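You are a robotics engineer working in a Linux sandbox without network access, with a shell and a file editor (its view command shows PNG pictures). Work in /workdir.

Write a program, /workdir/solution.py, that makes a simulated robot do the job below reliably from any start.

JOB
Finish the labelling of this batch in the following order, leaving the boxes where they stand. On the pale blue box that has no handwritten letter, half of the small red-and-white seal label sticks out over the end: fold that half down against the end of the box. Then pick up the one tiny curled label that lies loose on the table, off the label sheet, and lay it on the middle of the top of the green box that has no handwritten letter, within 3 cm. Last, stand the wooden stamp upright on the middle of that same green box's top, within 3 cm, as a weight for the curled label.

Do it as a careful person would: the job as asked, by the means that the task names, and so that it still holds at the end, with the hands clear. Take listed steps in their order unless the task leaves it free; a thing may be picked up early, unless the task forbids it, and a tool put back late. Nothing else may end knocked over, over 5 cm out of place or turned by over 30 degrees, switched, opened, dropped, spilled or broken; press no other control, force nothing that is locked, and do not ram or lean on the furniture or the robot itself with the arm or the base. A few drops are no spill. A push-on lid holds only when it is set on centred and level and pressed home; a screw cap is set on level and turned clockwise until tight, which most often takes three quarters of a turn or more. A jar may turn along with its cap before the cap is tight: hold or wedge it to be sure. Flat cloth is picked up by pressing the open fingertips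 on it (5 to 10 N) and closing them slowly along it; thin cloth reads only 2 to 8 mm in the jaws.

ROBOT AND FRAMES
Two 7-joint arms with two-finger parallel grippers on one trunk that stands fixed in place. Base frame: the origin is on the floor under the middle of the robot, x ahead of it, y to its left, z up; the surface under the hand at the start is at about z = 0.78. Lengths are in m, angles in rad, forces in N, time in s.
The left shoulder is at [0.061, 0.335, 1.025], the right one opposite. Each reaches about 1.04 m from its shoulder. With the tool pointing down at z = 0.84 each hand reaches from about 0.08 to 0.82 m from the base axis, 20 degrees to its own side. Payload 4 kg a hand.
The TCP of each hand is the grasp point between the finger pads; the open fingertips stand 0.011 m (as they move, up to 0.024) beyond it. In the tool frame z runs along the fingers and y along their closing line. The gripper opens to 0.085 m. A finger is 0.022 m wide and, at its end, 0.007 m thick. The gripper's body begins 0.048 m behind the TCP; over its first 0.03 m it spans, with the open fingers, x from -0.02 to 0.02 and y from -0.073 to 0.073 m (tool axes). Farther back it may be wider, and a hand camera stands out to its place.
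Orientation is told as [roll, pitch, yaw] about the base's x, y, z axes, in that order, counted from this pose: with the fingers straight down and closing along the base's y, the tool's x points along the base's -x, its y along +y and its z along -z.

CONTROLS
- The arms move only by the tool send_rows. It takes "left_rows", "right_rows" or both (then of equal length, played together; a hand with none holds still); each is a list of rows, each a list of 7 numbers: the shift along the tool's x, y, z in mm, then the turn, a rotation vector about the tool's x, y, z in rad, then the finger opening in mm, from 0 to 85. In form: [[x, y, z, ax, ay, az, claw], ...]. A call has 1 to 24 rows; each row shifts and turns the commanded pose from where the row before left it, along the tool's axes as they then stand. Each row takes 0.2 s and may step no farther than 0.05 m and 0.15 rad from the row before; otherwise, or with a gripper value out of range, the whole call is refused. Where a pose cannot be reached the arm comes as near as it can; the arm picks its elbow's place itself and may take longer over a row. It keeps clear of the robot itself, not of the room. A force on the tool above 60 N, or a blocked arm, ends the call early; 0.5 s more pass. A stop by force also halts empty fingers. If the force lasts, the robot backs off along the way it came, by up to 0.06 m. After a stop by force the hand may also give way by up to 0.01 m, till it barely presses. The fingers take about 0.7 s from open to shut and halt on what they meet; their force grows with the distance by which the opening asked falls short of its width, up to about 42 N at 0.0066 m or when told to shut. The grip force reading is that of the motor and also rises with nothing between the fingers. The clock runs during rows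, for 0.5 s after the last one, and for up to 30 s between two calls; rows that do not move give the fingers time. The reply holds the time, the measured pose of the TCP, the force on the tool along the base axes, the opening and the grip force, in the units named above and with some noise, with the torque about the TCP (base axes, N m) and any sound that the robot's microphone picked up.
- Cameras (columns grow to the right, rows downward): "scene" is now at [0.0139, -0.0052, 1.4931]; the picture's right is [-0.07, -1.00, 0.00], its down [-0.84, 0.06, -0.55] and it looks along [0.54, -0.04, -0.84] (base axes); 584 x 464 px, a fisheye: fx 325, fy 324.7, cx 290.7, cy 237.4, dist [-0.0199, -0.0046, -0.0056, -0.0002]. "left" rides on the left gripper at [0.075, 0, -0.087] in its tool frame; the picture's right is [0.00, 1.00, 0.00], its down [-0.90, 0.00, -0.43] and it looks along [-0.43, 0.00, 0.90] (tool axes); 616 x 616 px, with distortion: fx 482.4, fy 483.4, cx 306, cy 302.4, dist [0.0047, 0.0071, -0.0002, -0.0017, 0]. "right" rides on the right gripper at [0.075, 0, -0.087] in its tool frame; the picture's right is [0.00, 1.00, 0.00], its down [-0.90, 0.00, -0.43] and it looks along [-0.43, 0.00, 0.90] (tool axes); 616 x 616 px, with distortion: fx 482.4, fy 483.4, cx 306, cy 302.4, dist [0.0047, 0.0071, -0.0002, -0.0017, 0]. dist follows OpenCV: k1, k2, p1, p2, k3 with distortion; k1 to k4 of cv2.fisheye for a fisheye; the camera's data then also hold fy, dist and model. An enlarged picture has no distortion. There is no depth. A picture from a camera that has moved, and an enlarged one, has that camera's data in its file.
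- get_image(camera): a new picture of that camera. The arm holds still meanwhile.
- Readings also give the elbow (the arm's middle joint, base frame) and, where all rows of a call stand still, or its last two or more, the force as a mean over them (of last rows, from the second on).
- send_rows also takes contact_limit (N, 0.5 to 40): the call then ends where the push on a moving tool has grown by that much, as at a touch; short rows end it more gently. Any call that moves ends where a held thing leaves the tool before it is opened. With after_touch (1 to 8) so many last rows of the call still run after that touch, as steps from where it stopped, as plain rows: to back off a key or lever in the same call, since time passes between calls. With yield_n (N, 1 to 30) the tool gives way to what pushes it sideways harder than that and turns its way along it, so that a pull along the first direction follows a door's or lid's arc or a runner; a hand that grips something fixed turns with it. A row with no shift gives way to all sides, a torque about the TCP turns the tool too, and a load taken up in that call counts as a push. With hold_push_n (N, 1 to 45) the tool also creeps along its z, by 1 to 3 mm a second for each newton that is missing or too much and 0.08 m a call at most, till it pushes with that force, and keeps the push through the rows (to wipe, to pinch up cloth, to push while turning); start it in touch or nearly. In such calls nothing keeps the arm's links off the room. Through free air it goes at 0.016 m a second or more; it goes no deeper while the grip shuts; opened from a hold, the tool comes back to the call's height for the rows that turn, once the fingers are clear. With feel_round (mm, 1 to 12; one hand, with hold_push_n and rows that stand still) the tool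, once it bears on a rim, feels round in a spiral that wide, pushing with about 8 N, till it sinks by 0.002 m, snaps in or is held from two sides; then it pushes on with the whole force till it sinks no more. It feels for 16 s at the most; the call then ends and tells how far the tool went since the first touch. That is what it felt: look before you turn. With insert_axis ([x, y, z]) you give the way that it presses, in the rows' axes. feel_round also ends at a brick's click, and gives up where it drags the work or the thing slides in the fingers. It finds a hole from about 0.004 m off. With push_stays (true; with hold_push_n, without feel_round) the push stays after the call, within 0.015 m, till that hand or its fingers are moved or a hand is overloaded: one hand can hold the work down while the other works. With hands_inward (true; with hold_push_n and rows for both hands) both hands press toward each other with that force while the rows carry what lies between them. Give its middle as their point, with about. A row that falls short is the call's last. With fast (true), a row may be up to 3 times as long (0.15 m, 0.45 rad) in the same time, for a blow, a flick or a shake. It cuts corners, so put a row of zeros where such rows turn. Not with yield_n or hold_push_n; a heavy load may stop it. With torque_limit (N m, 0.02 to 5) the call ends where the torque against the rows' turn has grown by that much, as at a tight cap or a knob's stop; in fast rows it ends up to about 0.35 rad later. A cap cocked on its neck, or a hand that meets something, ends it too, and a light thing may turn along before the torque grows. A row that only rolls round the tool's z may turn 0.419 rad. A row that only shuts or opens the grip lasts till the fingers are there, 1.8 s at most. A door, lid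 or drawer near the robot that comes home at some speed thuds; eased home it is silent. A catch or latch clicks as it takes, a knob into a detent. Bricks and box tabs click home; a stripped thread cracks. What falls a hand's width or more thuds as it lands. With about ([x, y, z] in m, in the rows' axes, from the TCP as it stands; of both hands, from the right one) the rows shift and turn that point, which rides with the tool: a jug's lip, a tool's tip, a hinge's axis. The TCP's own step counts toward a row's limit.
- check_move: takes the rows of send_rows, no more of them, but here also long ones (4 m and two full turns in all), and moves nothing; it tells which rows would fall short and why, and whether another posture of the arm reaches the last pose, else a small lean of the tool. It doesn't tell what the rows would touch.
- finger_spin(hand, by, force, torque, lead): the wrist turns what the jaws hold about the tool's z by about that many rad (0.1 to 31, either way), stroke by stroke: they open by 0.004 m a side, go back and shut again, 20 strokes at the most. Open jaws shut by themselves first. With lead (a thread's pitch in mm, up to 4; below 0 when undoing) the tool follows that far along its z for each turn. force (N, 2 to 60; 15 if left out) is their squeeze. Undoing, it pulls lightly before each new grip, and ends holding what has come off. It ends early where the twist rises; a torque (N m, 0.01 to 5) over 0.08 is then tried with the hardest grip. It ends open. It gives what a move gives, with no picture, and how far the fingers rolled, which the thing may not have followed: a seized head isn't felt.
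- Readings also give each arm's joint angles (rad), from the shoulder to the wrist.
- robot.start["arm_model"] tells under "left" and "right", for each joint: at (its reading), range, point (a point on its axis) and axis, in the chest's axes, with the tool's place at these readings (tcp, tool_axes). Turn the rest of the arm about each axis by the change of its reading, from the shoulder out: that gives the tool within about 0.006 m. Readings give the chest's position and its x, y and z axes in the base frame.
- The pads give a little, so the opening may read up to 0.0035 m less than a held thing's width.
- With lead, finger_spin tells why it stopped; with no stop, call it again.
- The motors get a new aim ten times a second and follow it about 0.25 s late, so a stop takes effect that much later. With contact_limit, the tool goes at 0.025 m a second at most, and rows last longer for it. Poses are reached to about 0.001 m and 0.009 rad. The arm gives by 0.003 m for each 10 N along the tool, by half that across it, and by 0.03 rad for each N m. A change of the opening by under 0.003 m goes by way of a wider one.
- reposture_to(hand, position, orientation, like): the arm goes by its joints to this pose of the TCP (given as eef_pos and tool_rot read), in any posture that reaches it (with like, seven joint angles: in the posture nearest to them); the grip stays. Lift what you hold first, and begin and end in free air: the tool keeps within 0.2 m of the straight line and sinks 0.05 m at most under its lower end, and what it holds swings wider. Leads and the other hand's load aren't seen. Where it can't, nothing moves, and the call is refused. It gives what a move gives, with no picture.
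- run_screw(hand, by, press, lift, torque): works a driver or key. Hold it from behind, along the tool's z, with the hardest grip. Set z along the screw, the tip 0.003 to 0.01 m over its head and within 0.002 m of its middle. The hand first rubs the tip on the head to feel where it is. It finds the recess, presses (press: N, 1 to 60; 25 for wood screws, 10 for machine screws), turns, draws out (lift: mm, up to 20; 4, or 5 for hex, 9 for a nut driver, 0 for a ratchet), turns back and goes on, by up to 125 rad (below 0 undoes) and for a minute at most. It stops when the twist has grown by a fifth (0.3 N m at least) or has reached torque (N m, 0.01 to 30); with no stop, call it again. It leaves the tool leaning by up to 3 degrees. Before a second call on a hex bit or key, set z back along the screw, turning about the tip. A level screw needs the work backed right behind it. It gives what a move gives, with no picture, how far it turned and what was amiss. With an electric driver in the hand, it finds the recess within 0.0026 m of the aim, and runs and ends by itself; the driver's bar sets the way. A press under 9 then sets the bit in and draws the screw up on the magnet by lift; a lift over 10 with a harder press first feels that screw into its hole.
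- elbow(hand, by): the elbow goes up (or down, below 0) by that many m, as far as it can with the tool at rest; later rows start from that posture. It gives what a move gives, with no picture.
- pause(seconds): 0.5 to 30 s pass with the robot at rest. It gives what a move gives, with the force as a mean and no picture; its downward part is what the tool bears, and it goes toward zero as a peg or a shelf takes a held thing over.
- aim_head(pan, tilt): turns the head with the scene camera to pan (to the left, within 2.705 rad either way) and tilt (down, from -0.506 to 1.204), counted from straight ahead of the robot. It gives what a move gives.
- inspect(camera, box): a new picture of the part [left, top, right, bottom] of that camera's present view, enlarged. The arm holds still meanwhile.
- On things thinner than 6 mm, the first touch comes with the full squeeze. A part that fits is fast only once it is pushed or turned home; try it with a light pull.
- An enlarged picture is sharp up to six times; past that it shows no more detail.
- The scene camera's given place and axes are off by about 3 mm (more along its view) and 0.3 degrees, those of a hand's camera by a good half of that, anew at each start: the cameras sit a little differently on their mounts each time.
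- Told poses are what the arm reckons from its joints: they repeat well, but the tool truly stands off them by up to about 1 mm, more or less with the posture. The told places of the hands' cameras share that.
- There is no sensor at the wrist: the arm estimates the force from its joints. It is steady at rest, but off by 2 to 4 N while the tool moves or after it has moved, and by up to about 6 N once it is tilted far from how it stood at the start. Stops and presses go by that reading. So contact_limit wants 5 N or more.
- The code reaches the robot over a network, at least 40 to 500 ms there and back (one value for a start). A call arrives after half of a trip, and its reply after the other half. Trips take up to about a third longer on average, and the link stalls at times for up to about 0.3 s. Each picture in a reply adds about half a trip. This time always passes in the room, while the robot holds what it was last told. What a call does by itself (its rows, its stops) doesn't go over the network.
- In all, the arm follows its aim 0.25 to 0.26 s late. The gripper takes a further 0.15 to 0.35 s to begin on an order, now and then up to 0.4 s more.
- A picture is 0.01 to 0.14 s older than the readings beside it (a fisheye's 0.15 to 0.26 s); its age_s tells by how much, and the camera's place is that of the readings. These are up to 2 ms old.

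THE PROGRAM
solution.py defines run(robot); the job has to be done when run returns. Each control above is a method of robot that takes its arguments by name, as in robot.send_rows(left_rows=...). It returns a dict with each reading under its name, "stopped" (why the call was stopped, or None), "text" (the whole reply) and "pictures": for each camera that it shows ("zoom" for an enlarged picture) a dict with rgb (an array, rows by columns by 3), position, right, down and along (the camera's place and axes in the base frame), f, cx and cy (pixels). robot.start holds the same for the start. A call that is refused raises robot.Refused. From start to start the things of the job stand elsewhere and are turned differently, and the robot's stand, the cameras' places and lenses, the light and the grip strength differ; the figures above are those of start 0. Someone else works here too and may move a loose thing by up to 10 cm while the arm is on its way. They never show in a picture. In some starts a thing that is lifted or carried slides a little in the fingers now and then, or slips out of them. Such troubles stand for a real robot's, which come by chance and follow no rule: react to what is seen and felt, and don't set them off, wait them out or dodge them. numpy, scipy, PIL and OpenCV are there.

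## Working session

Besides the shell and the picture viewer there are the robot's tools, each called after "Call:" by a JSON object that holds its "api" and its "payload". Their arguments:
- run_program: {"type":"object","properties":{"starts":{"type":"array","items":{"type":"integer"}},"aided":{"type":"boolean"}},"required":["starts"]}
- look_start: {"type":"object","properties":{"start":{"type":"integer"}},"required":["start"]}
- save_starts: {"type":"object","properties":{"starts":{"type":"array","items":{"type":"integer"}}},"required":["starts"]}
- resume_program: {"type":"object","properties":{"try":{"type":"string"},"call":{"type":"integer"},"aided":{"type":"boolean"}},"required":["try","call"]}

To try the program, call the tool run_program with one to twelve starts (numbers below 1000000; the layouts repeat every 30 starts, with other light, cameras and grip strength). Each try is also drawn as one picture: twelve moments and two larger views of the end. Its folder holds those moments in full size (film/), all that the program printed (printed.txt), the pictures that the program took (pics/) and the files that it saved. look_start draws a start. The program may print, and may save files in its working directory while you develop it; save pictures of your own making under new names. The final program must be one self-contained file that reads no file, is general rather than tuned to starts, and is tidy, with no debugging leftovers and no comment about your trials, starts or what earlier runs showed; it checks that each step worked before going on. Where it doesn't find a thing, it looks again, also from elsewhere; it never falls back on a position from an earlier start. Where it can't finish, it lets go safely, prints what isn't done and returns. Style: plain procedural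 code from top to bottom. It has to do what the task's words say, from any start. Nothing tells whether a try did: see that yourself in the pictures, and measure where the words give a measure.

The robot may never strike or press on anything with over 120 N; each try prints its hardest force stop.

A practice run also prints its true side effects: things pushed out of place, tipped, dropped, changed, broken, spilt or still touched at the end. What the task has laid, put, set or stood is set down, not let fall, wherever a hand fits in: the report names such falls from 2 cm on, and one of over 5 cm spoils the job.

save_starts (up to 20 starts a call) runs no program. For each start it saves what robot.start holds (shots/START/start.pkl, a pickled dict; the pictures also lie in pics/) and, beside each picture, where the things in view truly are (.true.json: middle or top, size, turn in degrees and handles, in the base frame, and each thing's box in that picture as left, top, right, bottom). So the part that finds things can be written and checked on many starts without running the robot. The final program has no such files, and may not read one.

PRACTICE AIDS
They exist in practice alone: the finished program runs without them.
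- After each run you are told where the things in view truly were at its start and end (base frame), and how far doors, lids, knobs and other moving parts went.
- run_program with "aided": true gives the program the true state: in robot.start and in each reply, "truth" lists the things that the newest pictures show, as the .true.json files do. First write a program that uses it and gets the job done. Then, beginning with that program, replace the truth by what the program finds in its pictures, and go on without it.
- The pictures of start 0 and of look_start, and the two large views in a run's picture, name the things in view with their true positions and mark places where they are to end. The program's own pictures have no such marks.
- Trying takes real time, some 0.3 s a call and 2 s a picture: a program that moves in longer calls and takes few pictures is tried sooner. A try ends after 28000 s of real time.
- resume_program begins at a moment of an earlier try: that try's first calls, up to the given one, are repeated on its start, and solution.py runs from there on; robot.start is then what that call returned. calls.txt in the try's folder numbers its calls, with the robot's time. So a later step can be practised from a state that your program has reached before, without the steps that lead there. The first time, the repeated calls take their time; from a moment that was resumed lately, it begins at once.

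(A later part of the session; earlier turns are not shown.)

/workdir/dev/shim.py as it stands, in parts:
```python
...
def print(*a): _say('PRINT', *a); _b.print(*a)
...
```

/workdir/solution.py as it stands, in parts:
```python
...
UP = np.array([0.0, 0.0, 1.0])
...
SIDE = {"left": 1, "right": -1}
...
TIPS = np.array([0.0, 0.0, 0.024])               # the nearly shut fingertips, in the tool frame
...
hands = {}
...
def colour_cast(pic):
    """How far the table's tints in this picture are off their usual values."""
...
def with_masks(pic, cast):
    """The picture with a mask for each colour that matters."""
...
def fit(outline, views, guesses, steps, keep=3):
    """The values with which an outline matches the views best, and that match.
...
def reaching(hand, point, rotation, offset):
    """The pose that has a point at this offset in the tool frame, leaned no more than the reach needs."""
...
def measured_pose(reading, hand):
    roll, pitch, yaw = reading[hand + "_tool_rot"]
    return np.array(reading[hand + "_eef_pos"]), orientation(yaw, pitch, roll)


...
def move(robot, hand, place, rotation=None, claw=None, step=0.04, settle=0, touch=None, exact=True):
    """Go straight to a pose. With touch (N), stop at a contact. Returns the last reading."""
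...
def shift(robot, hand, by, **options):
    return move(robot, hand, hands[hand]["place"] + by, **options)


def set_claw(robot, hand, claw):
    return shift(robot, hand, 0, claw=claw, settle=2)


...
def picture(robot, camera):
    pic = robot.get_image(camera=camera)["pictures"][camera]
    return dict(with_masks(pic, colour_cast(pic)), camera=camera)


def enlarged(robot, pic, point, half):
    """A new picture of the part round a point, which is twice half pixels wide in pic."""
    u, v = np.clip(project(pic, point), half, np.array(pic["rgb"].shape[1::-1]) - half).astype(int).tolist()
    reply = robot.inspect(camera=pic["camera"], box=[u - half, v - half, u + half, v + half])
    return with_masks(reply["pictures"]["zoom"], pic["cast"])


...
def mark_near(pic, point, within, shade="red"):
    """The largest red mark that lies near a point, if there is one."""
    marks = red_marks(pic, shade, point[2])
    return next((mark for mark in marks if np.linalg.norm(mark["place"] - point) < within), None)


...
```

```bash
cd /workdir && for s in 50101 50465; do ls runs/035_start$s/pics | grep png | tr '\n' ' '; echo; done; cat runs/035_start50374/calls.txt | cut -c1-200 | sed -n 30,110p; cat dev/mont.py
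```

```text
000_left.png 000_right.png 000_scene.png 008_scene.png 009_zoom.png 010_zoom.png 011_zoom.png 012_zoom.png 013_zoom.png 014_zoom.png 018_right.png 019_zoom.png 020_zoom.png 021_zoom.png 023_right.png 024_zoom.png 034_right.png 036_zoom.png 041_scene.png 042_zoom.png 043_zoom.png 047_left.png 049_left.png 050_zoom.png 057_left.png 058_zoom.png 072_left.png 073_zoom.png 079_left.png 081_left.png 082_zoom.png 087_scene.png 090_left.png 094_left.png 096_left.png 099_left.png 103_left.png 112_left.png 
000_left.png 000_right.png 000_scene.png 008_scene.png 009_zoom.png 010_zoom.png 011_zoom.png 012_zoom.png 013_zoom.png 014_zoom.png 018_right.png 019_zoom.png 020_zoom.png 022_right.png 024_zoom.png 034_right.png 035_zoom.png 040_scene.png 041_zoom.png 042_zoom.png 046_left.png 048_left.png 049_zoom.png 056_left.png 057_zoom.png 072_left.png 073_zoom.png 078_left.png 080_left.png 081_zoom.png 086_scene.png 089_right.png 093_right.png 095_right.png 098_right.png 103_right.png 116_left.png 
30 40.4 s send_rows
31 43.7 s reposture_to
32 44.9 s send_rows
33 45.3 s get_image
34 48.2 s inspect
35 48.9 s inspect
36 53.1 s reposture_to
37 54.6 s send_rows
38 54.9 s get_image
39 56.5 s send_rows
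40 56.8 s get_image
41 57.4 s inspect
42 59.4 s send_rows
43 65.3 s reposture_to
44 66.7 s send_rows
45 68.1 s send_rows
46 68.5 s get_image
47 69.0 s inspect
48 73.1 s send_rows
49 76.0 s send_rows
50 77.2 s send_rows
51 79.3 s send_rows
52 81.1 s send_rows
53 82.1 s send_rows
54 83.5 s pause
55 85.1 s send_rows
56 86.9 s send_rows
57 92.5 s reposture_to
58 94.8 s send_rows
59 98.7 s reposture_to
60 100.1 s send_rows
61 100.5 s get_image
62 102.0 s send_rows
63 102.4 s get_image
64 102.9 s inspect
65 104.9 s send_rows
66 110.8 s reposture_to
67 112.7 s send_rows
68 114.2 s send_rows
69 114.5 s get_image
70 115.0 s inspect
71 119.1 s send_rows
72 121.9 s send_rows
73 123.1 s send_rows
74 125.2 s send_rows
75 127.0 s send_rows
76 129.2 s send_rows
77 130.8 s send_rows
78 132.8 s send_rows
79 134.2 s send_rows
80 136.0 s send_rows
81 136.4 s get_image
82 136.9 s inspect
83 139.2 s send_rows
84 141.9 s send_rows
85 143.1 s send_rows
86 145.2 s send_rows
87 147.0 s send_rows
88 148.8 s send_rows
89 149.2 s get_image
90 149.7 s inspect
91 151.6 s send_rows
92 157.8 s reposture_to
93 159.2 s send_rows
94 159.6 s get_image
95 161.2 s send_rows
96 161.5 s get_image
97 162.1 s inspect
98 163.9 s send_rows
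99 167.9 s reposture_to
100 169.1 s send_rows
101 169.4 s get_image
102 171.5 s reposture_to
103 172.7 s send_rows
104 173.1 s get_image
105 175.5 s send_rows
106 176.7 s send_rows
107 177.0 s get_image
108 180.6 s send_rows
109 180.9 s get_image
110 184.7 s send_rows
import sys,cv2,numpy as np,os
out=sys.argv[1]; cols=int(sys.argv[2]); sz=int(sys.argv[3]); fs=sys.argv[4:]
ims=[]
for f in fs:
    im=cv2.imread(f); h,w=im.shape[:2]; s=sz/max(h,w)
    im=cv2.resize(im,None,fx=s,fy=s,interpolation=cv2.INTER_AREA)
    c=np.zeros((sz,sz,3),np.uint8); c[:im.shape[0],:im.shape[1]]=im[:sz,:sz]
    parts=f.split('/')
    cv2.putText(c,(parts[1] if len(parts)>2 else '')+' '+os.path.basename(f)[:-4],(4,14),0,.45,(0,255,255),1)
    ims.append(c)
while len(ims)%cols: ims.append(ims[0]*0)
cv2.imwrite(out,np.vstack([np.hstack(ims[i:i+cols]) for i in range(0,len(ims),cols)]))
```

View /workdir/runs/035_start50374/film.png

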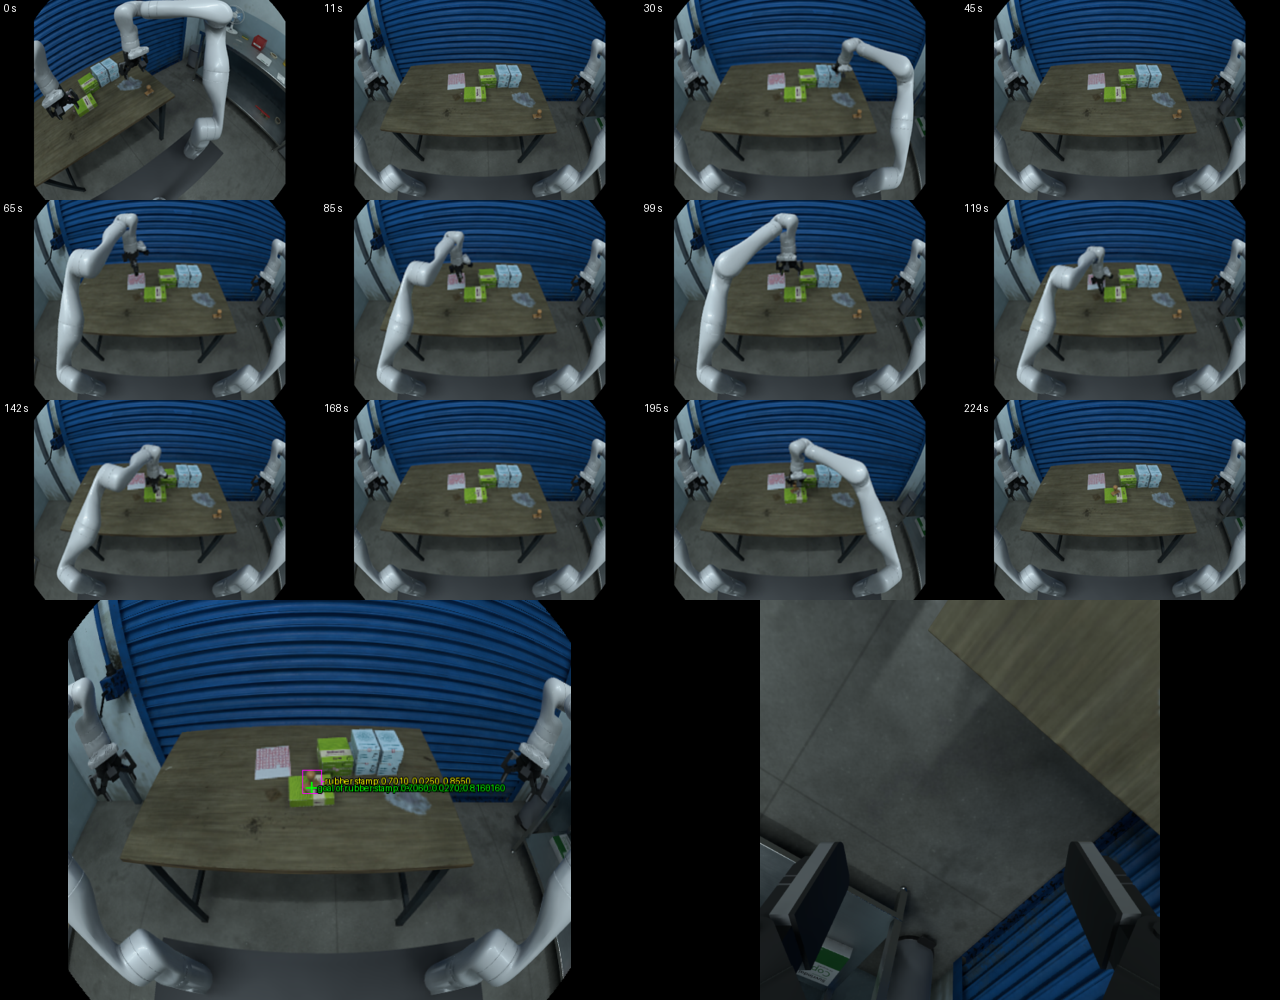

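```bash
cd /workdir && ls runs/035_start50374/pics | grep png | tr '\n' ' '; sed -n 111,130p runs/035_start50374/calls.txt; ls runs/035_start50374 runs/035_start50374/film; python3 dev/mont.py v/a.png 4 330 runs/035_start50101/pics/024_zoom.png runs/035_start50101/pics/036_zoom.png runs/035_start50465/pics/024_zoom.png runs/035_start50465/pics/035_zoom.png; python3 dev/mont.py v/b.png 4 380 $(ls runs/035_start50374/pics/*.png | tail -20 | grep -v scene | tail -16)
```

```text
000_left.png 000_right.png 000_scene.png 008_scene.png 009_zoom.png 010_zoom.png 011_zoom.png 012_zoom.png 013_zoom.png 014_zoom.png 018_right.png 019_zoom.png 020_zoom.png 022_right.png 024_zoom.png 034_right.png 035_zoom.png 040_scene.png 041_zoom.png 042_zoom.png 046_left.png 048_left.png 049_zoom.png 056_left.png 057_zoom.png 076_left.png 078_left.png 079_zoom.png 086_left.png 087_zoom.png 101_left.png 102_zoom.png 110_left.png 111_zoom.png 117_left.png 119_left.png 120_zoom.png 125_scene.png 128_right.png 131_right.png 134_right.png 136_right.png 141_right.png 154_left.png 111 185.0 s get_image
112 187.3 s send_rows
113 188.9 s send_rows
114 194.5 s send_rows
115 194.9 s get_image
116 196.3 s send_rows
117 198.3 s send_rows
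118 200.2 s send_rows
119 202.0 s send_rows
120 203.7 s send_rows
121 204.9 s send_rows
122 208.9 s reposture_to
123 210.5 s send_rows
124 214.4 s reposture_to
125 215.9 s send_rows
126 216.2 s get_image
127 218.5 s send_rows
128 222.4 s reposture_to
129 223.7 s send_rows
runs/035_start50374:
calls.txt
film
film.png
pics
printed.txt
solution.py

runs/035_start50374/film:
00_0s.png
01_11s.png
02_30s.png
03_45s.png
04_65s.png
05_85s.png
06_99s.png
07_119s.png
08_142s.png
09_168s.png
10_195s.png
11_224s.png
```

View /workdir/v/a.png

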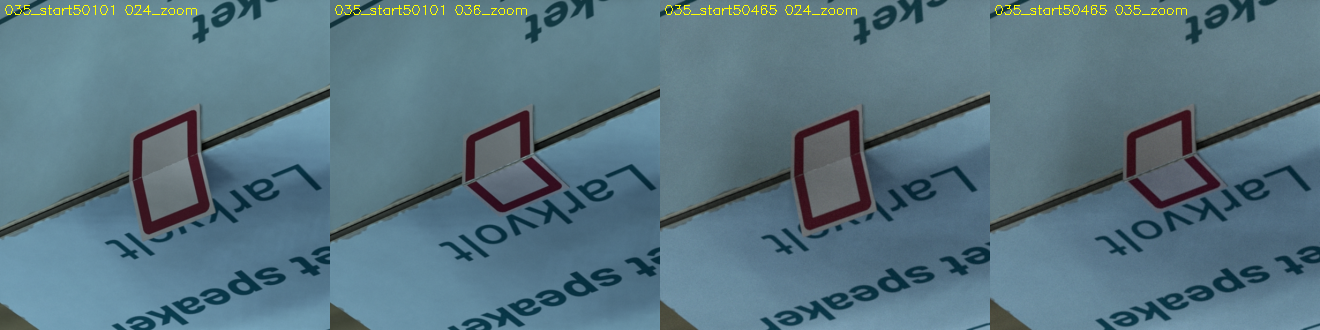

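View /workdir/v/b.png

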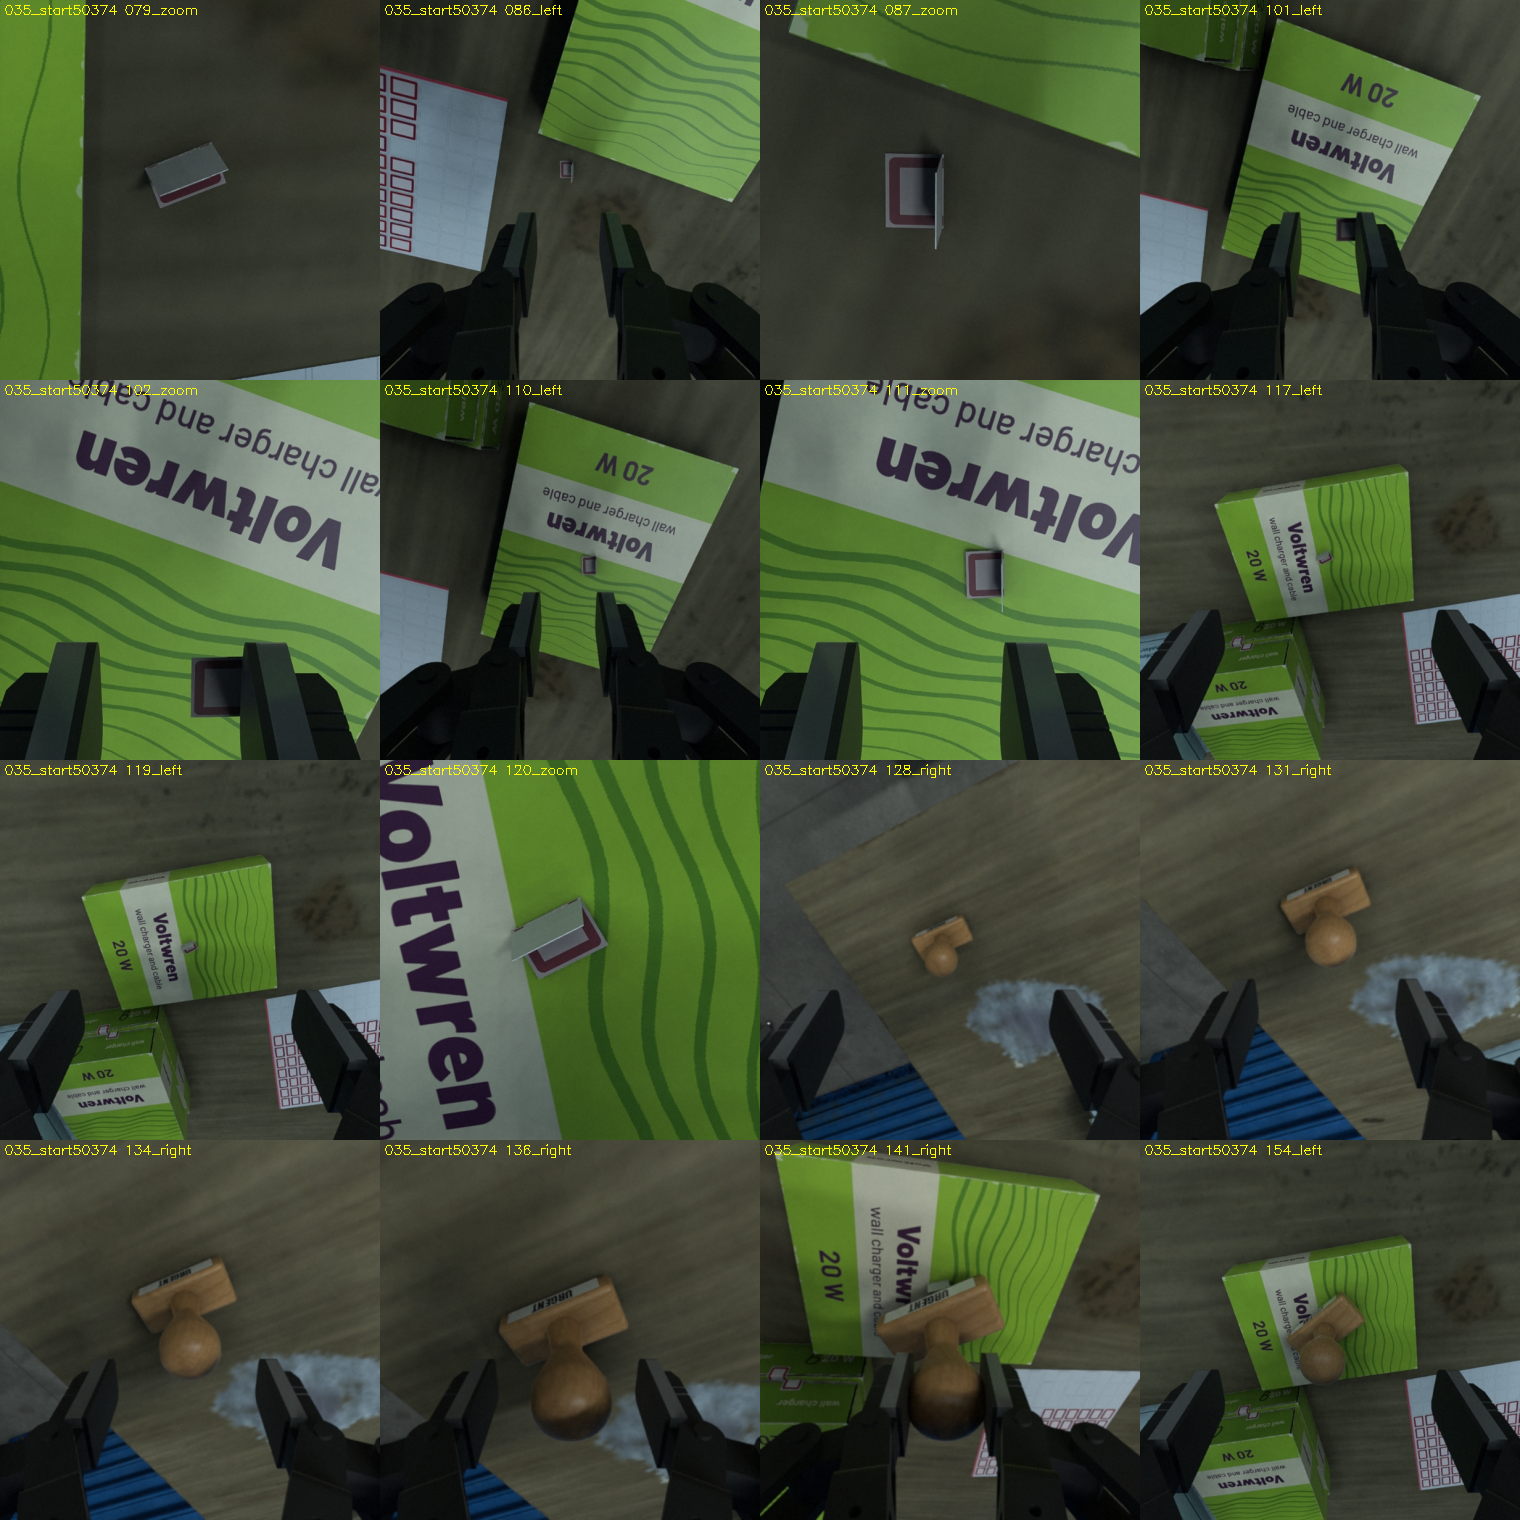

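```bash
cd /workdir && cat > dev/boxtrack.py <<'E'
import sys,json,glob,numpy as np
from PIL import Image
sys.path.insert(0,'/workdir')
import solution as S
d=sys.argv[1]; box=np.array([float(sys.argv[2]),float(sys.argv[3]),0.8155,0.0])
def load(f):
    j=json.load(open(f[:-4]+'.json')); p={k:(np.array(v) if isinstance(v,list) else v) for k,v in j.items()}
    p['rgb']=np.array(Image.open(f).convert('RGB')); return S.with_masks(p,S.colour_cast(p))
for n in sys.argv[4:]:
    f=glob.glob(f'{d}/pics/{n}_*.png')[0]; p=load(f)
    best=max((S.fit(S.green_outline,[(p,p['masks']['green'].astype(np.uint8))],[box+(x,y,0,h) for x in(-.01,0,.01) for y in (-.01,0,.01)],(0.005,0.005,0,0.05)) for h in (np.pi/2,-np.pi/2)),key=lambda r:r[1])
    print(f[-14:],np.round(best[0][:2],4),round(np.degrees(best[0][3]),1),round(best[1],2))
E
python3 dev/boxtrack.py runs/035_start50374 0.716 0.03 046 048 076 078 101 110 117 119 141 154; cat runs/035_start50374/printed.txt
```

```text
s/046_left.png [0.7153 0.0301] -88.3 0.75
s/048_left.png [0.716  0.0306] -88.2 0.75
s/076_left.png [0.7154 0.0301] -88.1 0.74
s/078_left.png [0.7153 0.03  ] -88.3 0.74
s/101_left.png [0.7182 0.0317] -88.3 0.77
s/110_left.png [0.7076 0.0282] -85.5 0.75
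s/117_left.png [0.7054 0.0269] -85.3 0.75
s/119_left.png [0.7054 0.0272] -85.3 0.74
/141_right.png [0.7054 0.027 ] -85.3 0.8
s/154_left.png [0.7057 0.0273] -85.2 0.69
Trouble in lay_label: stopped in row 1 (left hand): the held thing left the tool; the commanded pose is now the measured one.
The job is done.
```

```bash
cd /workdir && python3 - <<'E'
import glob,re
for d in sorted(glob.glob('runs/0[23]*')):
    try: L=[l.split() for l in open(d+'/calls.txt') if l[0].isdigit()]
    except: continue
    s=''.join({'send_rows':'s','get_image':'g','inspect':'i','reposture_to':'r','pause':'p'}.get(l[-1],'x') for l in L)
    hits=[m.start()+2 for m in re.finditer(r'(?=gissssssgi)',s)]
    if hits: print(d,hits,len(s))
E
cat dev/shim.py; sed -n 1,60p dev/drop.py
```

```text
runs/035_start50374 [82] 129


# ---- dev shim
import sys as _sys
_log = open('log.txt', 'w')
def _say(*a): _log.write(' '.join(str(x) for x in a) + '\n'); _log.flush()
np.set_printoptions(suppress=True, precision=4, linewidth=200)
def _wrap(name):
    f = globals()[name]
    def g(*a, **k):
        r = f(*a, **k)
        _say('   =', name, r if not name.startswith('plan_') else (r[0], Rotation.from_matrix(r[1] @ POINTING_DOWN).as_euler('xyz')))
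        return r
    globals()[name] = g
for _n in ('measure_seal', 'measure_label', 'measure_stamp', 'follow_pile', 'green_box_ink', 'seal_box_ink', 'cover', 'plan_grip', 'carrying_height', 'plan_pinch'): _wrap(_n)
class _Spy:
    def __init__(s, robot): s.r = robot; s.start = robot.start; s.Refused = robot.Refused; s.n = 0
    def __getattr__(s, name):
        f = getattr(s.r, name)
        def g(**k):
            s.n += 1
            fr = _sys._getframe(1); chain = []
            while fr and fr.f_code.co_name != 'attempt' and len(chain) < 5: chain.append(fr.f_code.co_name); fr = fr.f_back
            try: r = f(**k)
            except s.Refused as e:
                _say(s.n, name, 'REFUSED', e); raise
            h = k.get('hand') or ('left' if 'left_rows' in k else 'right' if 'right_rows' in k else None)
            if h: _say(s.n, r.get('time_s'), '<'.join(chain[:3]), h[0], r[h + '_eef_pos'], r[h + '_tool_rot'], 'F', r[h + '_wrist_force'], 'w', r[h + '_grip_width'], 'J', np.round(r[h + '_joint angles'], 1).tolist(), r['stopped'] or '', *[l for l in r['text'].split('\n') if not l.startswith(('time_s', 'left_', 'right_', 'chest', 'head', 'left joints', 'right joints')) and not r['stopped']])
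            else: _say(s.n, r.get('time_s'), name, '<'.join(chain[:3]), k)
            return r
        return g
_run = run
import builtins as _b
def print(*a): _say('PRINT', *a); _b.print(*a)
def run(robot): _run(_Spy(robot))

# ---- dev: label drops
_ch = carrying_height
_state = {'n': 0}
def carrying_height(job, spot, body):
    if _state['n'] >= 3: return _ch(job, spot, body)
    robot = _state['robot']; hand = [h for h in hands if hands[h]['holding']][0]
    rot = hands[hand]['rotation']; st = hands[hand]
    tips = st['place'] + rot @ TIPS
    top = job['box'][:3]
    shift(robot, hand, (top[2] + .015 - tips[2]) * UP, step=0.01)
    _state['n'] += 1
    rng = _state['rng']
    _state.setdefault('home', spot[:3].copy()); home = _state['home']
    s = rng.uniform(0.1, .22)
    way = (top - home) * [1, 1, 0]
    at = home + s * way; at[2] = top[2] + 0.015
    if _state['n'] > 1 or rng.random() < .7:
        rot = Rotation.from_rotvec(rng.uniform(-1.2, .5) * UP).as_matrix() @ rot if wrist_turn(hand, at, Rotation.from_matrix(rot @ POINTING_DOWN).as_euler('xyz')[2]) > 1.6 else Rotation.from_rotvec(rng.uniform(0, 1.2) * UP).as_matrix() @ rot
    move(robot, hand, at - rot @ TIPS, rot, step=0.02)
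    set_claw(robot, hand, 14)
    hands[hand]['holding'] = False
    raise Trouble(f'DROP at {s:.2f}')
def _run(robot):
    _state['robot'] = robot
    for hand in SIDE:
        place, rotation = measured_pose(robot.start, hand)
        hands[hand] = {"place": place, "rotation": rotation, "claw": 85, "holding": False}
    _state['rng'] = np.random.default_rng(int(robot.start['pictures']['scene']['rgb'].sum()))
    robot.aim_head(pan=0.0, tilt=0.85)
    job = {"piles": []}
    bad = 0
    for _ in range(12):
        try:
            lay_label(robot, job); print('LAID', job['label']); break
        except (Trouble, robot.Refused) as t:
            print('T', t); let_go(robot)
            bad = 0 if 'DROP' in str(t) else bad + 1
            if bad >= 4 or 'not found' in str(t): break
    let_go(robot)
```

```bash
cd /workdir && ls runs | sed 's/_.*//' | uniq -c | tr '\n' ';'; python3 - <<'E'
import glob,re
for d in sorted(glob.glob('runs/*')):
    try: L=[l.split() for l in open(d+'/calls.txt') if l[0].isdigit()]
    except: continue
    s=''.join({'send_rows':'s','get_image':'g','inspect':'i','reposture_to':'r','pause':'p'}.get(l[-1],'x') for l in L)
    hits=[m.start()+2 for m in re.finditer(r'(?=gis{5,8}gi)',s)]
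    if hits: print(d,hits,len(s))
E
grep -l "release_label" runs/*/log.txt | wc -l; for f in $(grep -l "release_label" runs/*/log.txt); do n=$(grep -c "inspect.*release_label" $f); [ $n -gt 1 ] && echo $f $n; done
```

```text
      1 002;      1 004;      1 005;      1 006;      1 007;      1 008;      3 009;      9 010;      1 011;      1 012;      8 013;     12 014;      4 015;      4 016;      1 017;      4 018;      1 019;      4 020;      3 021;     12 022;      1 023;      1 024;      1 025;      1 026;      1 027;      1 028;      1 029;      1 030;      6 031;      6 032;     12 033;     12 034;     12 035;runs/009_start2 [38] 75
runs/009_start28 [38] 75
runs/009_start5 [38] 75
runs/010_start108 [38] 79
runs/010_start36 [38] 79
runs/010_start37 [38] 79
runs/010_start40 [38] 79
runs/010_start46 [38] 79
runs/010_start50 [38] 79
runs/010_start54 [38] 81
runs/010_start63 [38] 79
runs/010_start72 [38] 79
runs/012_start50 [60] 101
runs/013_start120 [60] 101
runs/013_start123 [60] 101
runs/013_start127 [60] 101
runs/013_start130 [60] 101
runs/013_start132 [60] 101
runs/013_start138 [60] 101
runs/013_start144 [60] 101
runs/013_start149 [60] 101
runs/014_start1021 [60] 101
runs/014_start10219 [60] 101
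runs/014_start11242 [60, 84, 103] 140
runs/014_start12265 [60] 101
runs/014_start2044 [60] 101
runs/014_start3065 [59] 100
runs/014_start5111 [60] 105
runs/014_start6133 [59] 100
runs/014_start7154 [60] 101
runs/014_start8176 [60] 101
runs/014_start9197 [60] 101
runs/024_start20405 [48] 71
runs/035_start50374 [82] 129
35
```

```bash
cd /workdir && cat > dev/pin.py <<'E'

# ---- dev: pin variants
VARIANT = 1
def _truth(robot, tag):
    r = robot.get_image(camera="left")
    for t in r.get("truth", []):
        n = t.get("name", "")
        if n.startswith("curled stray label") or n.startswith("face of the half"):
            print(tag, n, t.get("middle", t.get("top")), t.get("turn_deg", t.get("turn")))
def run(robot):
    for hand in SIDE:
        place, rotation = measured_pose(robot.start, hand)
        hands[hand] = {"place": place, "rotation": rotation, "claw": 24 if hand == "left" else 85, "holding": False}
    hand = "left"
    rot = hands[hand]["rotation"]
    goal = hands[hand]["place"] + rot @ TIPS - 0.06 * UP
    _truth(robot, "before")
    for push in (0.001, 0.002, 0.003):
        move(robot, hand, goal + 0.012 * UP - rot @ TIPS, claw=4, step=0.015, settle=2)
        r = shift(robot, hand, -0.018 * UP, step=0.002, touch=5); print(r["left_eef_pos"], r["left_wrist_force"])
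        r = shift(robot, hand, -push * UP, settle=1); print(r["left_eef_pos"], r["left_wrist_force"])
        _truth(robot, "pressed")
        if VARIANT == 1:
            set_claw(robot, hand, 8)
            _truth(robot, "opened")
            r = shift(robot, hand, (push + 0.003) * UP, settle=1); print(r["left_eef_pos"], r["left_wrist_force"])
            _truth(robot, "risen")
            set_claw(robot, hand, 24)
        elif VARIANT == 2:
            r = shift(robot, hand, (push + 0.003) * UP, settle=1); print(r["left_eef_pos"], r["left_wrist_force"])
            _truth(robot, "risen")
            set_claw(robot, hand, 24)
        _truth(robot, "wide")
        move(robot, hand, goal + 0.06 * UP - rot @ TIPS, step=0.015, settle=1)
        _truth(robot, "after")
        if mark_near(enlarged(robot, picture(robot, hand), goal, 120), goal, 0.022):
            print("released"); return
E
cat dev/final_v1.py dev/pin.py > solution.py; ls shots | head -3; cat shots/$(ls shots | head -1)/pics/*scene*.true.json | head -c 900
```

```text
0
1
10
{"time_s": 0.0, "things": [{"name": "curled stray label", "centre": [0.738, 0.179, 0.78], "size": [0.012, 0.009, 0.0], "yaw": 115.0, "tilt": 0, "foot_top_z": [0.78, 0.78]}, {"name": "face of the half-sealed charger box", "top": [0.716, 0.08, 0.816], "size": [0.109, 0.143], "yaw": 2.0}, {"name": "rubber stamp", "centre": [0.428, -0.067, 0.819], "size": [0.062, 0.032, 0.078], "yaw": -90.0, "tilt": 0, "foot_top_z": [0.78, 0.858], "handles": [[0.428, -0.067, 0.841]], "box": [292, 233, 318, 258]}, {"name": "half-sealed charger box", "centre": [0.716, 0.08, 0.798], "size": [0.117, 0.151, 0.035], "yaw": 2.0, "tilt": 0, "foot_top_z": [0.78, 0.816], "box": [220, 151, 274, 191]}, {"name": "flap of the loosely sealed speaker box", "centre": [0.807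, -0.222, 0.874], "handles": [[0.806, -0.222, 0.9]], "moves": "turns", "axis": [0.09, -1.0, 0.0], "pivot": [0.806, -0.222, 0.842], "now": -0.0, "shut_open
```

Call:
{"api": "resume_program", "payload": {"try": "035_start50374", "call": 82, "aided": true}}

```text
start 50374: the program ran to its end; ended at 154 s after 15 calls; force stops 0; side effects: label stray is still touched; picture: runs/036_start50374/film.png
truly, at the start (base frame, m): curled stray label middle [0.738, 0.128, 0.78], turned 115.0 degrees; face of the half-sealed charger box top [0.716, 0.03, 0.816], turned 2.0 degrees; rubber stamp middle [0.522, -0.383, 0.819], turned -90.0 degrees; flap of the loosely sealed speaker box middle [0.807, -0.272, 0.874], turned to -0.0 degrees (shut 0.0, open 70.0); half-sealed charger box middle [0.716, 0.03, 0.798], turned 2.0 degrees; flap of the sealed speaker box marked f middle [0.808, -0.181, 0.874], turned to -0.0 degrees (shut 0.0, open 70.0); seal label middle [0.807, -0.269, 0.837], turned 96.0 degrees; flap of the half-sealed charger box middle [0.719, -0.044, 0.797], turned to 0.0 degrees (shut 0.0, open 70.0); curled stray label end middle [0.744, 0.131, 0.784], turned to -64.0 degrees (shut 0.0, open 90.0); seal label middle [0.807, -0.179, 0.837], turned 97.0 degrees; flap of the sealed speaker box marked e middle [0.808, -0.266, 0.812], turned to 0.0 degrees (shut 0.0, open 70.0); flap of the sealed speaker box marked d middle [0.809, -0.18, 0.812], turned to 0.0 degrees (shut 0.0, open 70.0); flap of the sealed charger box marked c middle [0.802, -0.072, 0.832], turned to 0.0 degrees (shut 0.0, open 70.0); loosely sealed speaker box middle [0.872, -0.266, 0.872], turned -85.0 degrees
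truly, at the end (base frame, m): curled stray label middle [0.71, 0.025, 0.874], turned 44.0 degrees; face of the half-sealed charger box top [0.715, 0.029, 0.816], turned 2.0 degrees; rubber stamp middle [0.522, -0.383, 0.819], turned -90.0 degrees; curled stray label end middle [0.711, 0.021, 0.869], turned to -82.1 degrees (shut 0.0, open 90.0); half-sealed charger box middle [0.715, 0.029, 0.798], turned 2.0 degrees; flap of the half-sealed charger box middle [0.717, -0.044, 0.797], turned to 0.0 degrees (shut 0.0, open 70.0); flap of the sealed charger box marked c middle [0.802, -0.072, 0.832], turned to 0.0 degrees (shut 0.0, open 70.0); flap of the sealed charger box marked b middle [0.798, -0.069, 0.799], turned to 0.0 degrees (shut 0.0, open 70.0); sealed charger box marked c middle [0.875, -0.063, 0.833], turned -84.0 degrees; end of the label in the tenth column of the first  middle [0.857, 0.121, 0.781], turned to -0.0 degrees (shut 0.0, open 90.0); label sheet middle [0.806, 0.175, 0.78], turned -83.0 degrees; sealed charger box marked b middle [0.871, -0.06, 0.798], turned 97.0 degrees; end of the label in the ninth column of the first  middle [0.856, 0.134, 0.781], turned to -0.0 degrees (shut 0.0, open 90.0); end of the label in the eighth column of the first middle [0.854, 0.148, 0.781], turned to -0.0 degrees (shut 0.0, open 90.0); second strip of backing paper middle [0.838, 0.179, 0.78], turned to -4.0 degrees (shut 0.0, open 100.0); end of the label in the sixth column of the first  middle [0.851, 0.175, 0.781], turned to -0.0 degrees (shut 0.0, open 90.0)
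truly, parts that move: flap of the loosely sealed speaker box turns from 0 (shut) to 70 (open) degrees: -0 at the start, -0 to -0 on the way, -0 at the end; flap of the sealed speaker box marked f turns from 0 (shut) to 70 (open) degrees: -0 at the start, -0 to -0 on the way, -0 at the end; flap of the half-sealed charger box turns from 0 (shut) to 70 (open) degrees: 0 at the start, 0 to 0 on the way, 0 at the end; curled stray label end turns from 0 (shut) to 90 (open) degrees: -64 at the start, -93.3 to -64 on the way, -82.1 at the end; flap of the sealed speaker box marked e turns from 0 (shut) to 70 (open) degrees: 0 at the start, 0 to 0 on the way, 0 at the end; flap of the sealed speaker box marked d turns from 0 (shut) to 70 (open) degrees: 0 at the start, 0 to 0 on the way, 0 at the end; flap of the sealed charger box marked c turns from 0 (shut) to 70 (open) degrees: 0 at the start, 0 to 0 on the way, 0 at the end; seal end of the sealed charger box marked b turns from 0 (shut) to 90 (open) degrees: 90.3 at the start, 90.3 to 90.3 on the way, 90.3 at the end
before curled stray label None None
before face of the half-sealed charger box [0.716, 0.03, 0.816] None
before curled stray label end None None
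[0.714, 0.0313, 0.8417] [-0.8, 1.8, 1.4]
[0.714, 0.0312, 0.8416] [0.0, 1.7, 2.2]
pressed curled stray label None None
pressed face of the half-sealed charger box [0.716, 0.03, 0.815] None
pressed curled stray label end None None
opened curled stray label None None
opened face of the half-sealed charger box [0.716, 0.03, 0.815] None
opened curled stray label end None None
[0.7136, 0.0312, 0.8439] [0.7, 0.3, -0.1]
risen curled stray label None None
risen face of the half-sealed charger box [0.715, 0.029, 0.816] None
risen curled stray label end None None
wide curled stray label None None
wide face of the half-sealed charger box [0.715, 0.029, 0.816] None
wide curled stray label end None None
after curled stray label None None
after face of the half-sealed charger box [0.715, 0.029, 0.816] None
after curled stray label end None None
released
```

```bash
cd /workdir && cp dev/final_v1.py solution.py && ls runs/036_start50374/pics | grep png | tail -9 | tr '\n' ' ' && python3 dev/mont.py v/a.png 4 380 $(ls runs/036_start50374/pics/*.png | tail -8)
```

```text
103_zoom.png 104_left.png 109_left.png 111_left.png 113_left.png 116_left.png 118_left.png 119_left.png 120_zoom.png 
```

View /workdir/v/a.png

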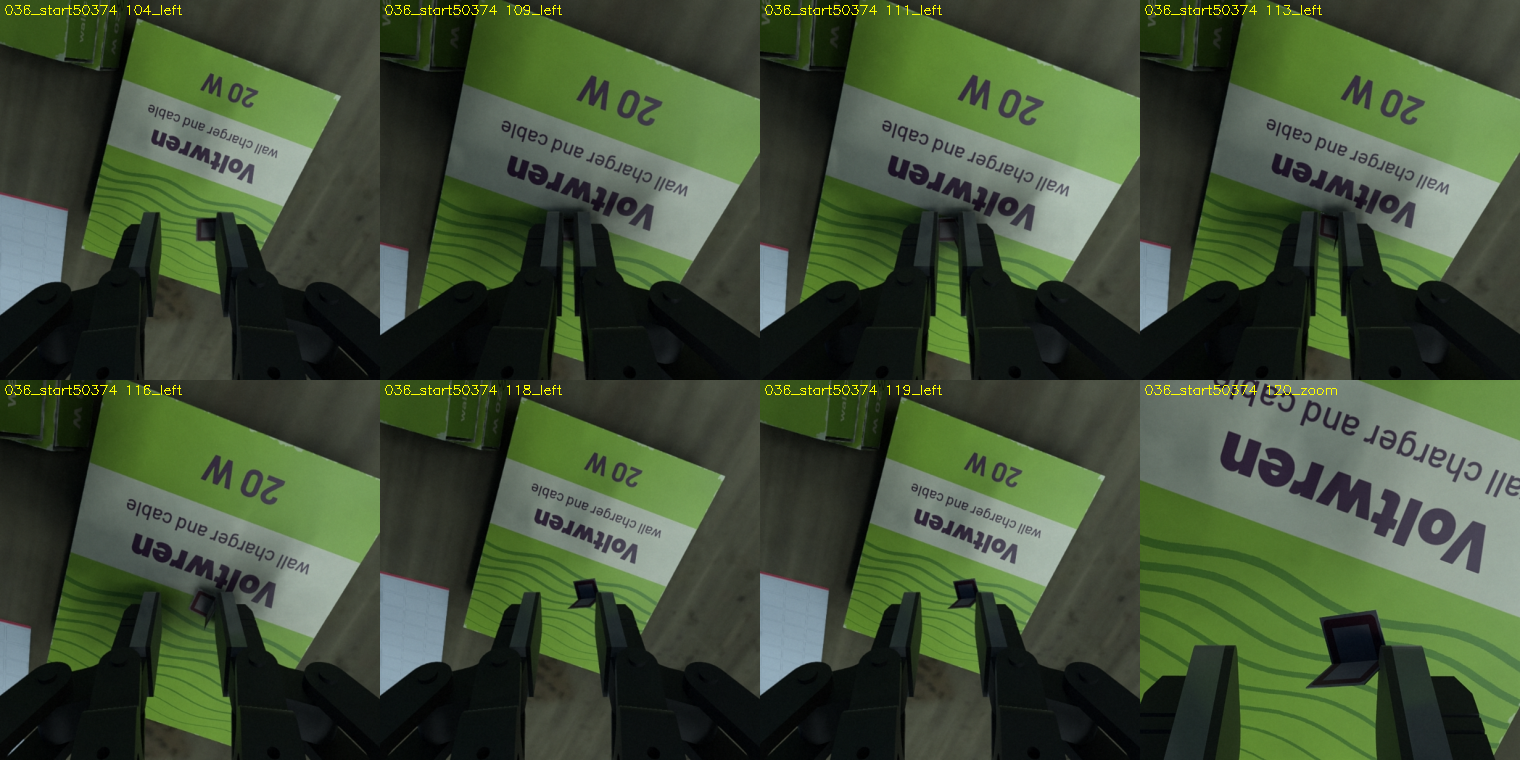

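```bash
cd /workdir && cat > dev/pin.py <<'E'

# ---- dev: pin variants
def _truth(robot, tag):
    r = robot.get_image(camera="left")
    print(tag, *[(t["name"][:4], t.get("centre", t.get("top")), t.get("yaw")) for t in r.get("truth", [])
                 if t["name"] == "curled stray label" or t["name"].startswith("face of the half")])
def run(robot):
    for hand in SIDE:
        place, rotation = measured_pose(robot.start, hand)
        hands[hand] = {"place": place, "rotation": rotation, "claw": 24 if hand == "left" else 85, "holding": False}
    hand = "left"
    rot = hands[hand]["rotation"]
    goal = hands[hand]["place"] + rot @ TIPS - 0.06 * UP
    glued = rot[:, 1] * (1 if rot[0, 1] < 0 else -1)
    _truth(robot, "before")
    rolled = Rotation.from_rotvec(0.2 * np.cross(glued, UP)).as_matrix() @ rot
    away = rolled[:, 1] * np.sign(rolled[:, 1] @ glued)
    print("away", away)
    for push in (0.001, 0.002, 0.003):
        move(robot, hand, goal + 0.012 * UP - rolled @ TIPS, rolled, claw=4, step=0.015, settle=2)
        r = shift(robot, hand, -0.018 * UP, step=0.002, touch=5); print(r["left_eef_pos"], r["left_wrist_force"])
        r = shift(robot, hand, -push * UP, settle=1); print(r["left_eef_pos"], r["left_wrist_force"])
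        _truth(robot, "pressed")
        for claw in (10, 16):
            r = shift(robot, hand, 0.003 * away, claw=claw, settle=1); print(r["left_eef_pos"], r["left_wrist_force"])
            _truth(robot, "opened")
        shift(robot, hand, 0.012 * UP, step=0.003)
        _truth(robot, "risen")
        move(robot, hand, goal + 0.1 * UP - rot @ TIPS, rot, claw=24, step=0.015, settle=1)
        _truth(robot, "after")
        if mark_near(enlarged(robot, picture(robot, hand), goal, 120), goal, 0.022):
            print("released"); return
E
cat dev/final_v1.py dev/pin.py > solution.py
```

```text
(no output)
```

Call:
{"api": "resume_program", "payload": {"try": "035_start50374", "call": 82, "aided": true}}

```text
start 50374: the program crashed; ended at 158 s after 16 calls; force stops 0; side effects: label stray is still touched; picture: runs/037_start50374/film.png
truly, at the start (base frame, m): curled stray label middle [0.738, 0.128, 0.78], turned 115.0 degrees; face of the half-sealed charger box top [0.716, 0.03, 0.816], turned 2.0 degrees; rubber stamp middle [0.522, -0.383, 0.819], turned -90.0 degrees; flap of the loosely sealed speaker box middle [0.807, -0.272, 0.874], turned to -0.0 degrees (shut 0.0, open 70.0); half-sealed charger box middle [0.716, 0.03, 0.798], turned 2.0 degrees; flap of the sealed speaker box marked f middle [0.808, -0.181, 0.874], turned to -0.0 degrees (shut 0.0, open 70.0); seal label middle [0.807, -0.269, 0.837], turned 96.0 degrees; flap of the half-sealed charger box middle [0.719, -0.044, 0.797], turned to 0.0 degrees (shut 0.0, open 70.0); curled stray label end middle [0.744, 0.131, 0.784], turned to -64.0 degrees (shut 0.0, open 90.0); seal label middle [0.807, -0.179, 0.837], turned 97.0 degrees; flap of the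 sealed speaker box marked e middle [0.808, -0.266, 0.812], turned to 0.0 degrees (shut 0.0, open 70.0); flap of the sealed speaker box marked d middle [0.809, -0.18, 0.812], turned to 0.0 degrees (shut 0.0, open 70.0); flap of the sealed charger box marked c middle [0.802, -0.072, 0.832], turned to 0.0 degrees (shut 0.0, open 70.0); loosely sealed speaker box middle [0.872, -0.266, 0.872], turned -85.0 degrees
truly, at the end (base frame, m): curled stray label middle [0.709, 0.03, 0.845], turned 111.0 degrees; face of the half-sealed charger box top [0.716, 0.03, 0.816], turned 2.0 degrees; rubber stamp middle [0.522, -0.383, 0.819], turned -90.0 degrees; curled stray label end middle [0.713, 0.031, 0.841], turned to -94.6 degrees (shut 0.0, open 90.0); half-sealed charger box middle [0.716, 0.03, 0.798], turned 2.0 degrees; flap of the half-sealed charger box middle [0.719, -0.044, 0.797], turned to 0.0 degrees (shut 0.0, open 70.0); seal label middle [0.798, -0.058, 0.82], turned -83.0 degrees; flap of the sealed charger box marked c middle [0.802, -0.072, 0.832], turned to 0.0 degrees (shut 0.0, open 70.0); flap of the sealed charger box marked b middle [0.798, -0.069, 0.799], turned to 0.0 degrees (shut 0.0, open 70.0); end of the label in the tenth column of the first  middle [0.857, 0.121, 0.781], turned to -0.0 degrees (shut 0.0, open 90.0); label sheet middle [0.806, 0.175, 0.78], turned -83.0 degrees; sealed charger box marked c middle [0.875, -0.063, 0.833], turned -84.0 degrees; end of the label in the ninth column of the first  middle [0.856, 0.134, 0.781], turned to -0.0 degrees (shut 0.0, open 90.0); sealed charger box marked b middle [0.871, -0.06, 0.798], turned 97.0 degrees; label in the tenth column of the first row middle [0.866, 0.122, 0.781], turned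 -83.0 degrees; end of the label in the eighth column of the first middle [0.854, 0.148, 0.781], turned to -0.0 degrees (shut 0.0, open 90.0)
truly, parts that move: flap of the loosely sealed speaker box turns from 0 (shut) to 70 (open) degrees: -0 at the start, -0 to -0 on the way, -0 at the end; flap of the sealed speaker box marked f turns from 0 (shut) to 70 (open) degrees: -0 at the start, -0 to -0 on the way, -0 at the end; flap of the half-sealed charger box turns from 0 (shut) to 70 (open) degrees: 0 at the start, 0 to 0 on the way, 0 at the end; curled stray label end turns from 0 (shut) to 90 (open) degrees: -64 at the start, -94.7 to -64 on the way, -94.6 at the end; flap of the sealed speaker box marked e turns from 0 (shut) to 70 (open) degrees: 0 at the start, 0 to 0 on the way, 0 at the end; flap of the sealed speaker box marked d turns from 0 (shut) to 70 (open) degrees: 0 at the start, 0 to 0 on the way, 0 at the end; flap of the sealed charger box marked c turns from 0 (shut) to 70 (open) degrees: 0 at the start, 0 to 0 on the way, 0 at the end; flap of the sealed charger box marked b turns from 0 (shut) to 70 (open) degrees: 0 at the start, 0 to 0 on the way, 0 at the end
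before ('curl', [0.703, 0.026, 0.877], 111.0) ('face', [0.716, 0.03, 0.816], 2.0)
away [-0.92518297 -0.35751642  0.12735182]
[0.7155, 0.0324, 0.8417] [0.6, 1.1, -0.1]
[0.7156, 0.0325, 0.8412] [0.4, 1.5, 1.3]
pressed ('curl', [0.712, 0.03, 0.82], 111.0) ('face', [0.716, 0.03, 0.815], 2.0)
[0.7129, 0.0317, 0.8414] [0.9, 0.2, -0.2]
opened ('curl', [0.706, 0.028, 0.821], 111.0) ('face', [0.716, 0.03, 0.816], 2.0)
[0.7107, 0.0307, 0.8419] [0.9, 0.5, 0.8]
opened ('curl', [0.701, 0.026, 0.821], 111.0) ('face', [0.716, 0.03, 0.816], 2.0)
risen ('curl', [0.701, 0.025, 0.833], 111.0) ('face', [0.716, 0.03, 0.816], 2.0)
after ('curl', [0.703, 0.026, 0.918], 111.0) ('face', [0.716, 0.03, 0.816], 2.0)
Traceback (most recent call last):
  File "solution.py", line 1084, in run
    move(robot, hand, goal + 0.012 * UP - rolled @ TIPS, rolled, claw=4, step=0.015, settle=2)
    ~~~~^^^^^^^^^^^^^^^^^^^^^^^^^^^^^^^^^^^^^^^^^^^^^^^^^^^^^^^^^^^^^^^^^^^^^^^^^^^^^^^^^^^^^^
  File "solution.py", line 539, in move
    raise Trouble("the arm fell short of a pose")
<run_path>.Trouble: the arm fell short of a pose
```

```bash
cd /workdir && python3 - <<'E'
s=open('dev/pin.py').read()
s=s.replace("for push in (0.001, 0.002, 0.003):","for push in (0.0025, 0.0035):")
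s=s.replace("move(robot, hand, goal + 0.012 * UP - rolled @ TIPS, rolled, claw=4, step=0.015, settle=2)","move(robot, hand, *reaching(hand, goal + 0.012 * UP, rolled, TIPS), claw=4, step=0.015, settle=2)")
s=s.replace("move(robot, hand, goal + 0.1 * UP - rot @ TIPS, rot, claw=24, step=0.015, settle=1)","move(robot, hand, *reaching(hand, goal + 0.1 * UP, rot, TIPS), claw=24, step=0.015, settle=1)")
open('dev/pin.py','w').write(s)
E
cat dev/final_v1.py dev/pin.py > solution.py
```

```text
(no output)
```

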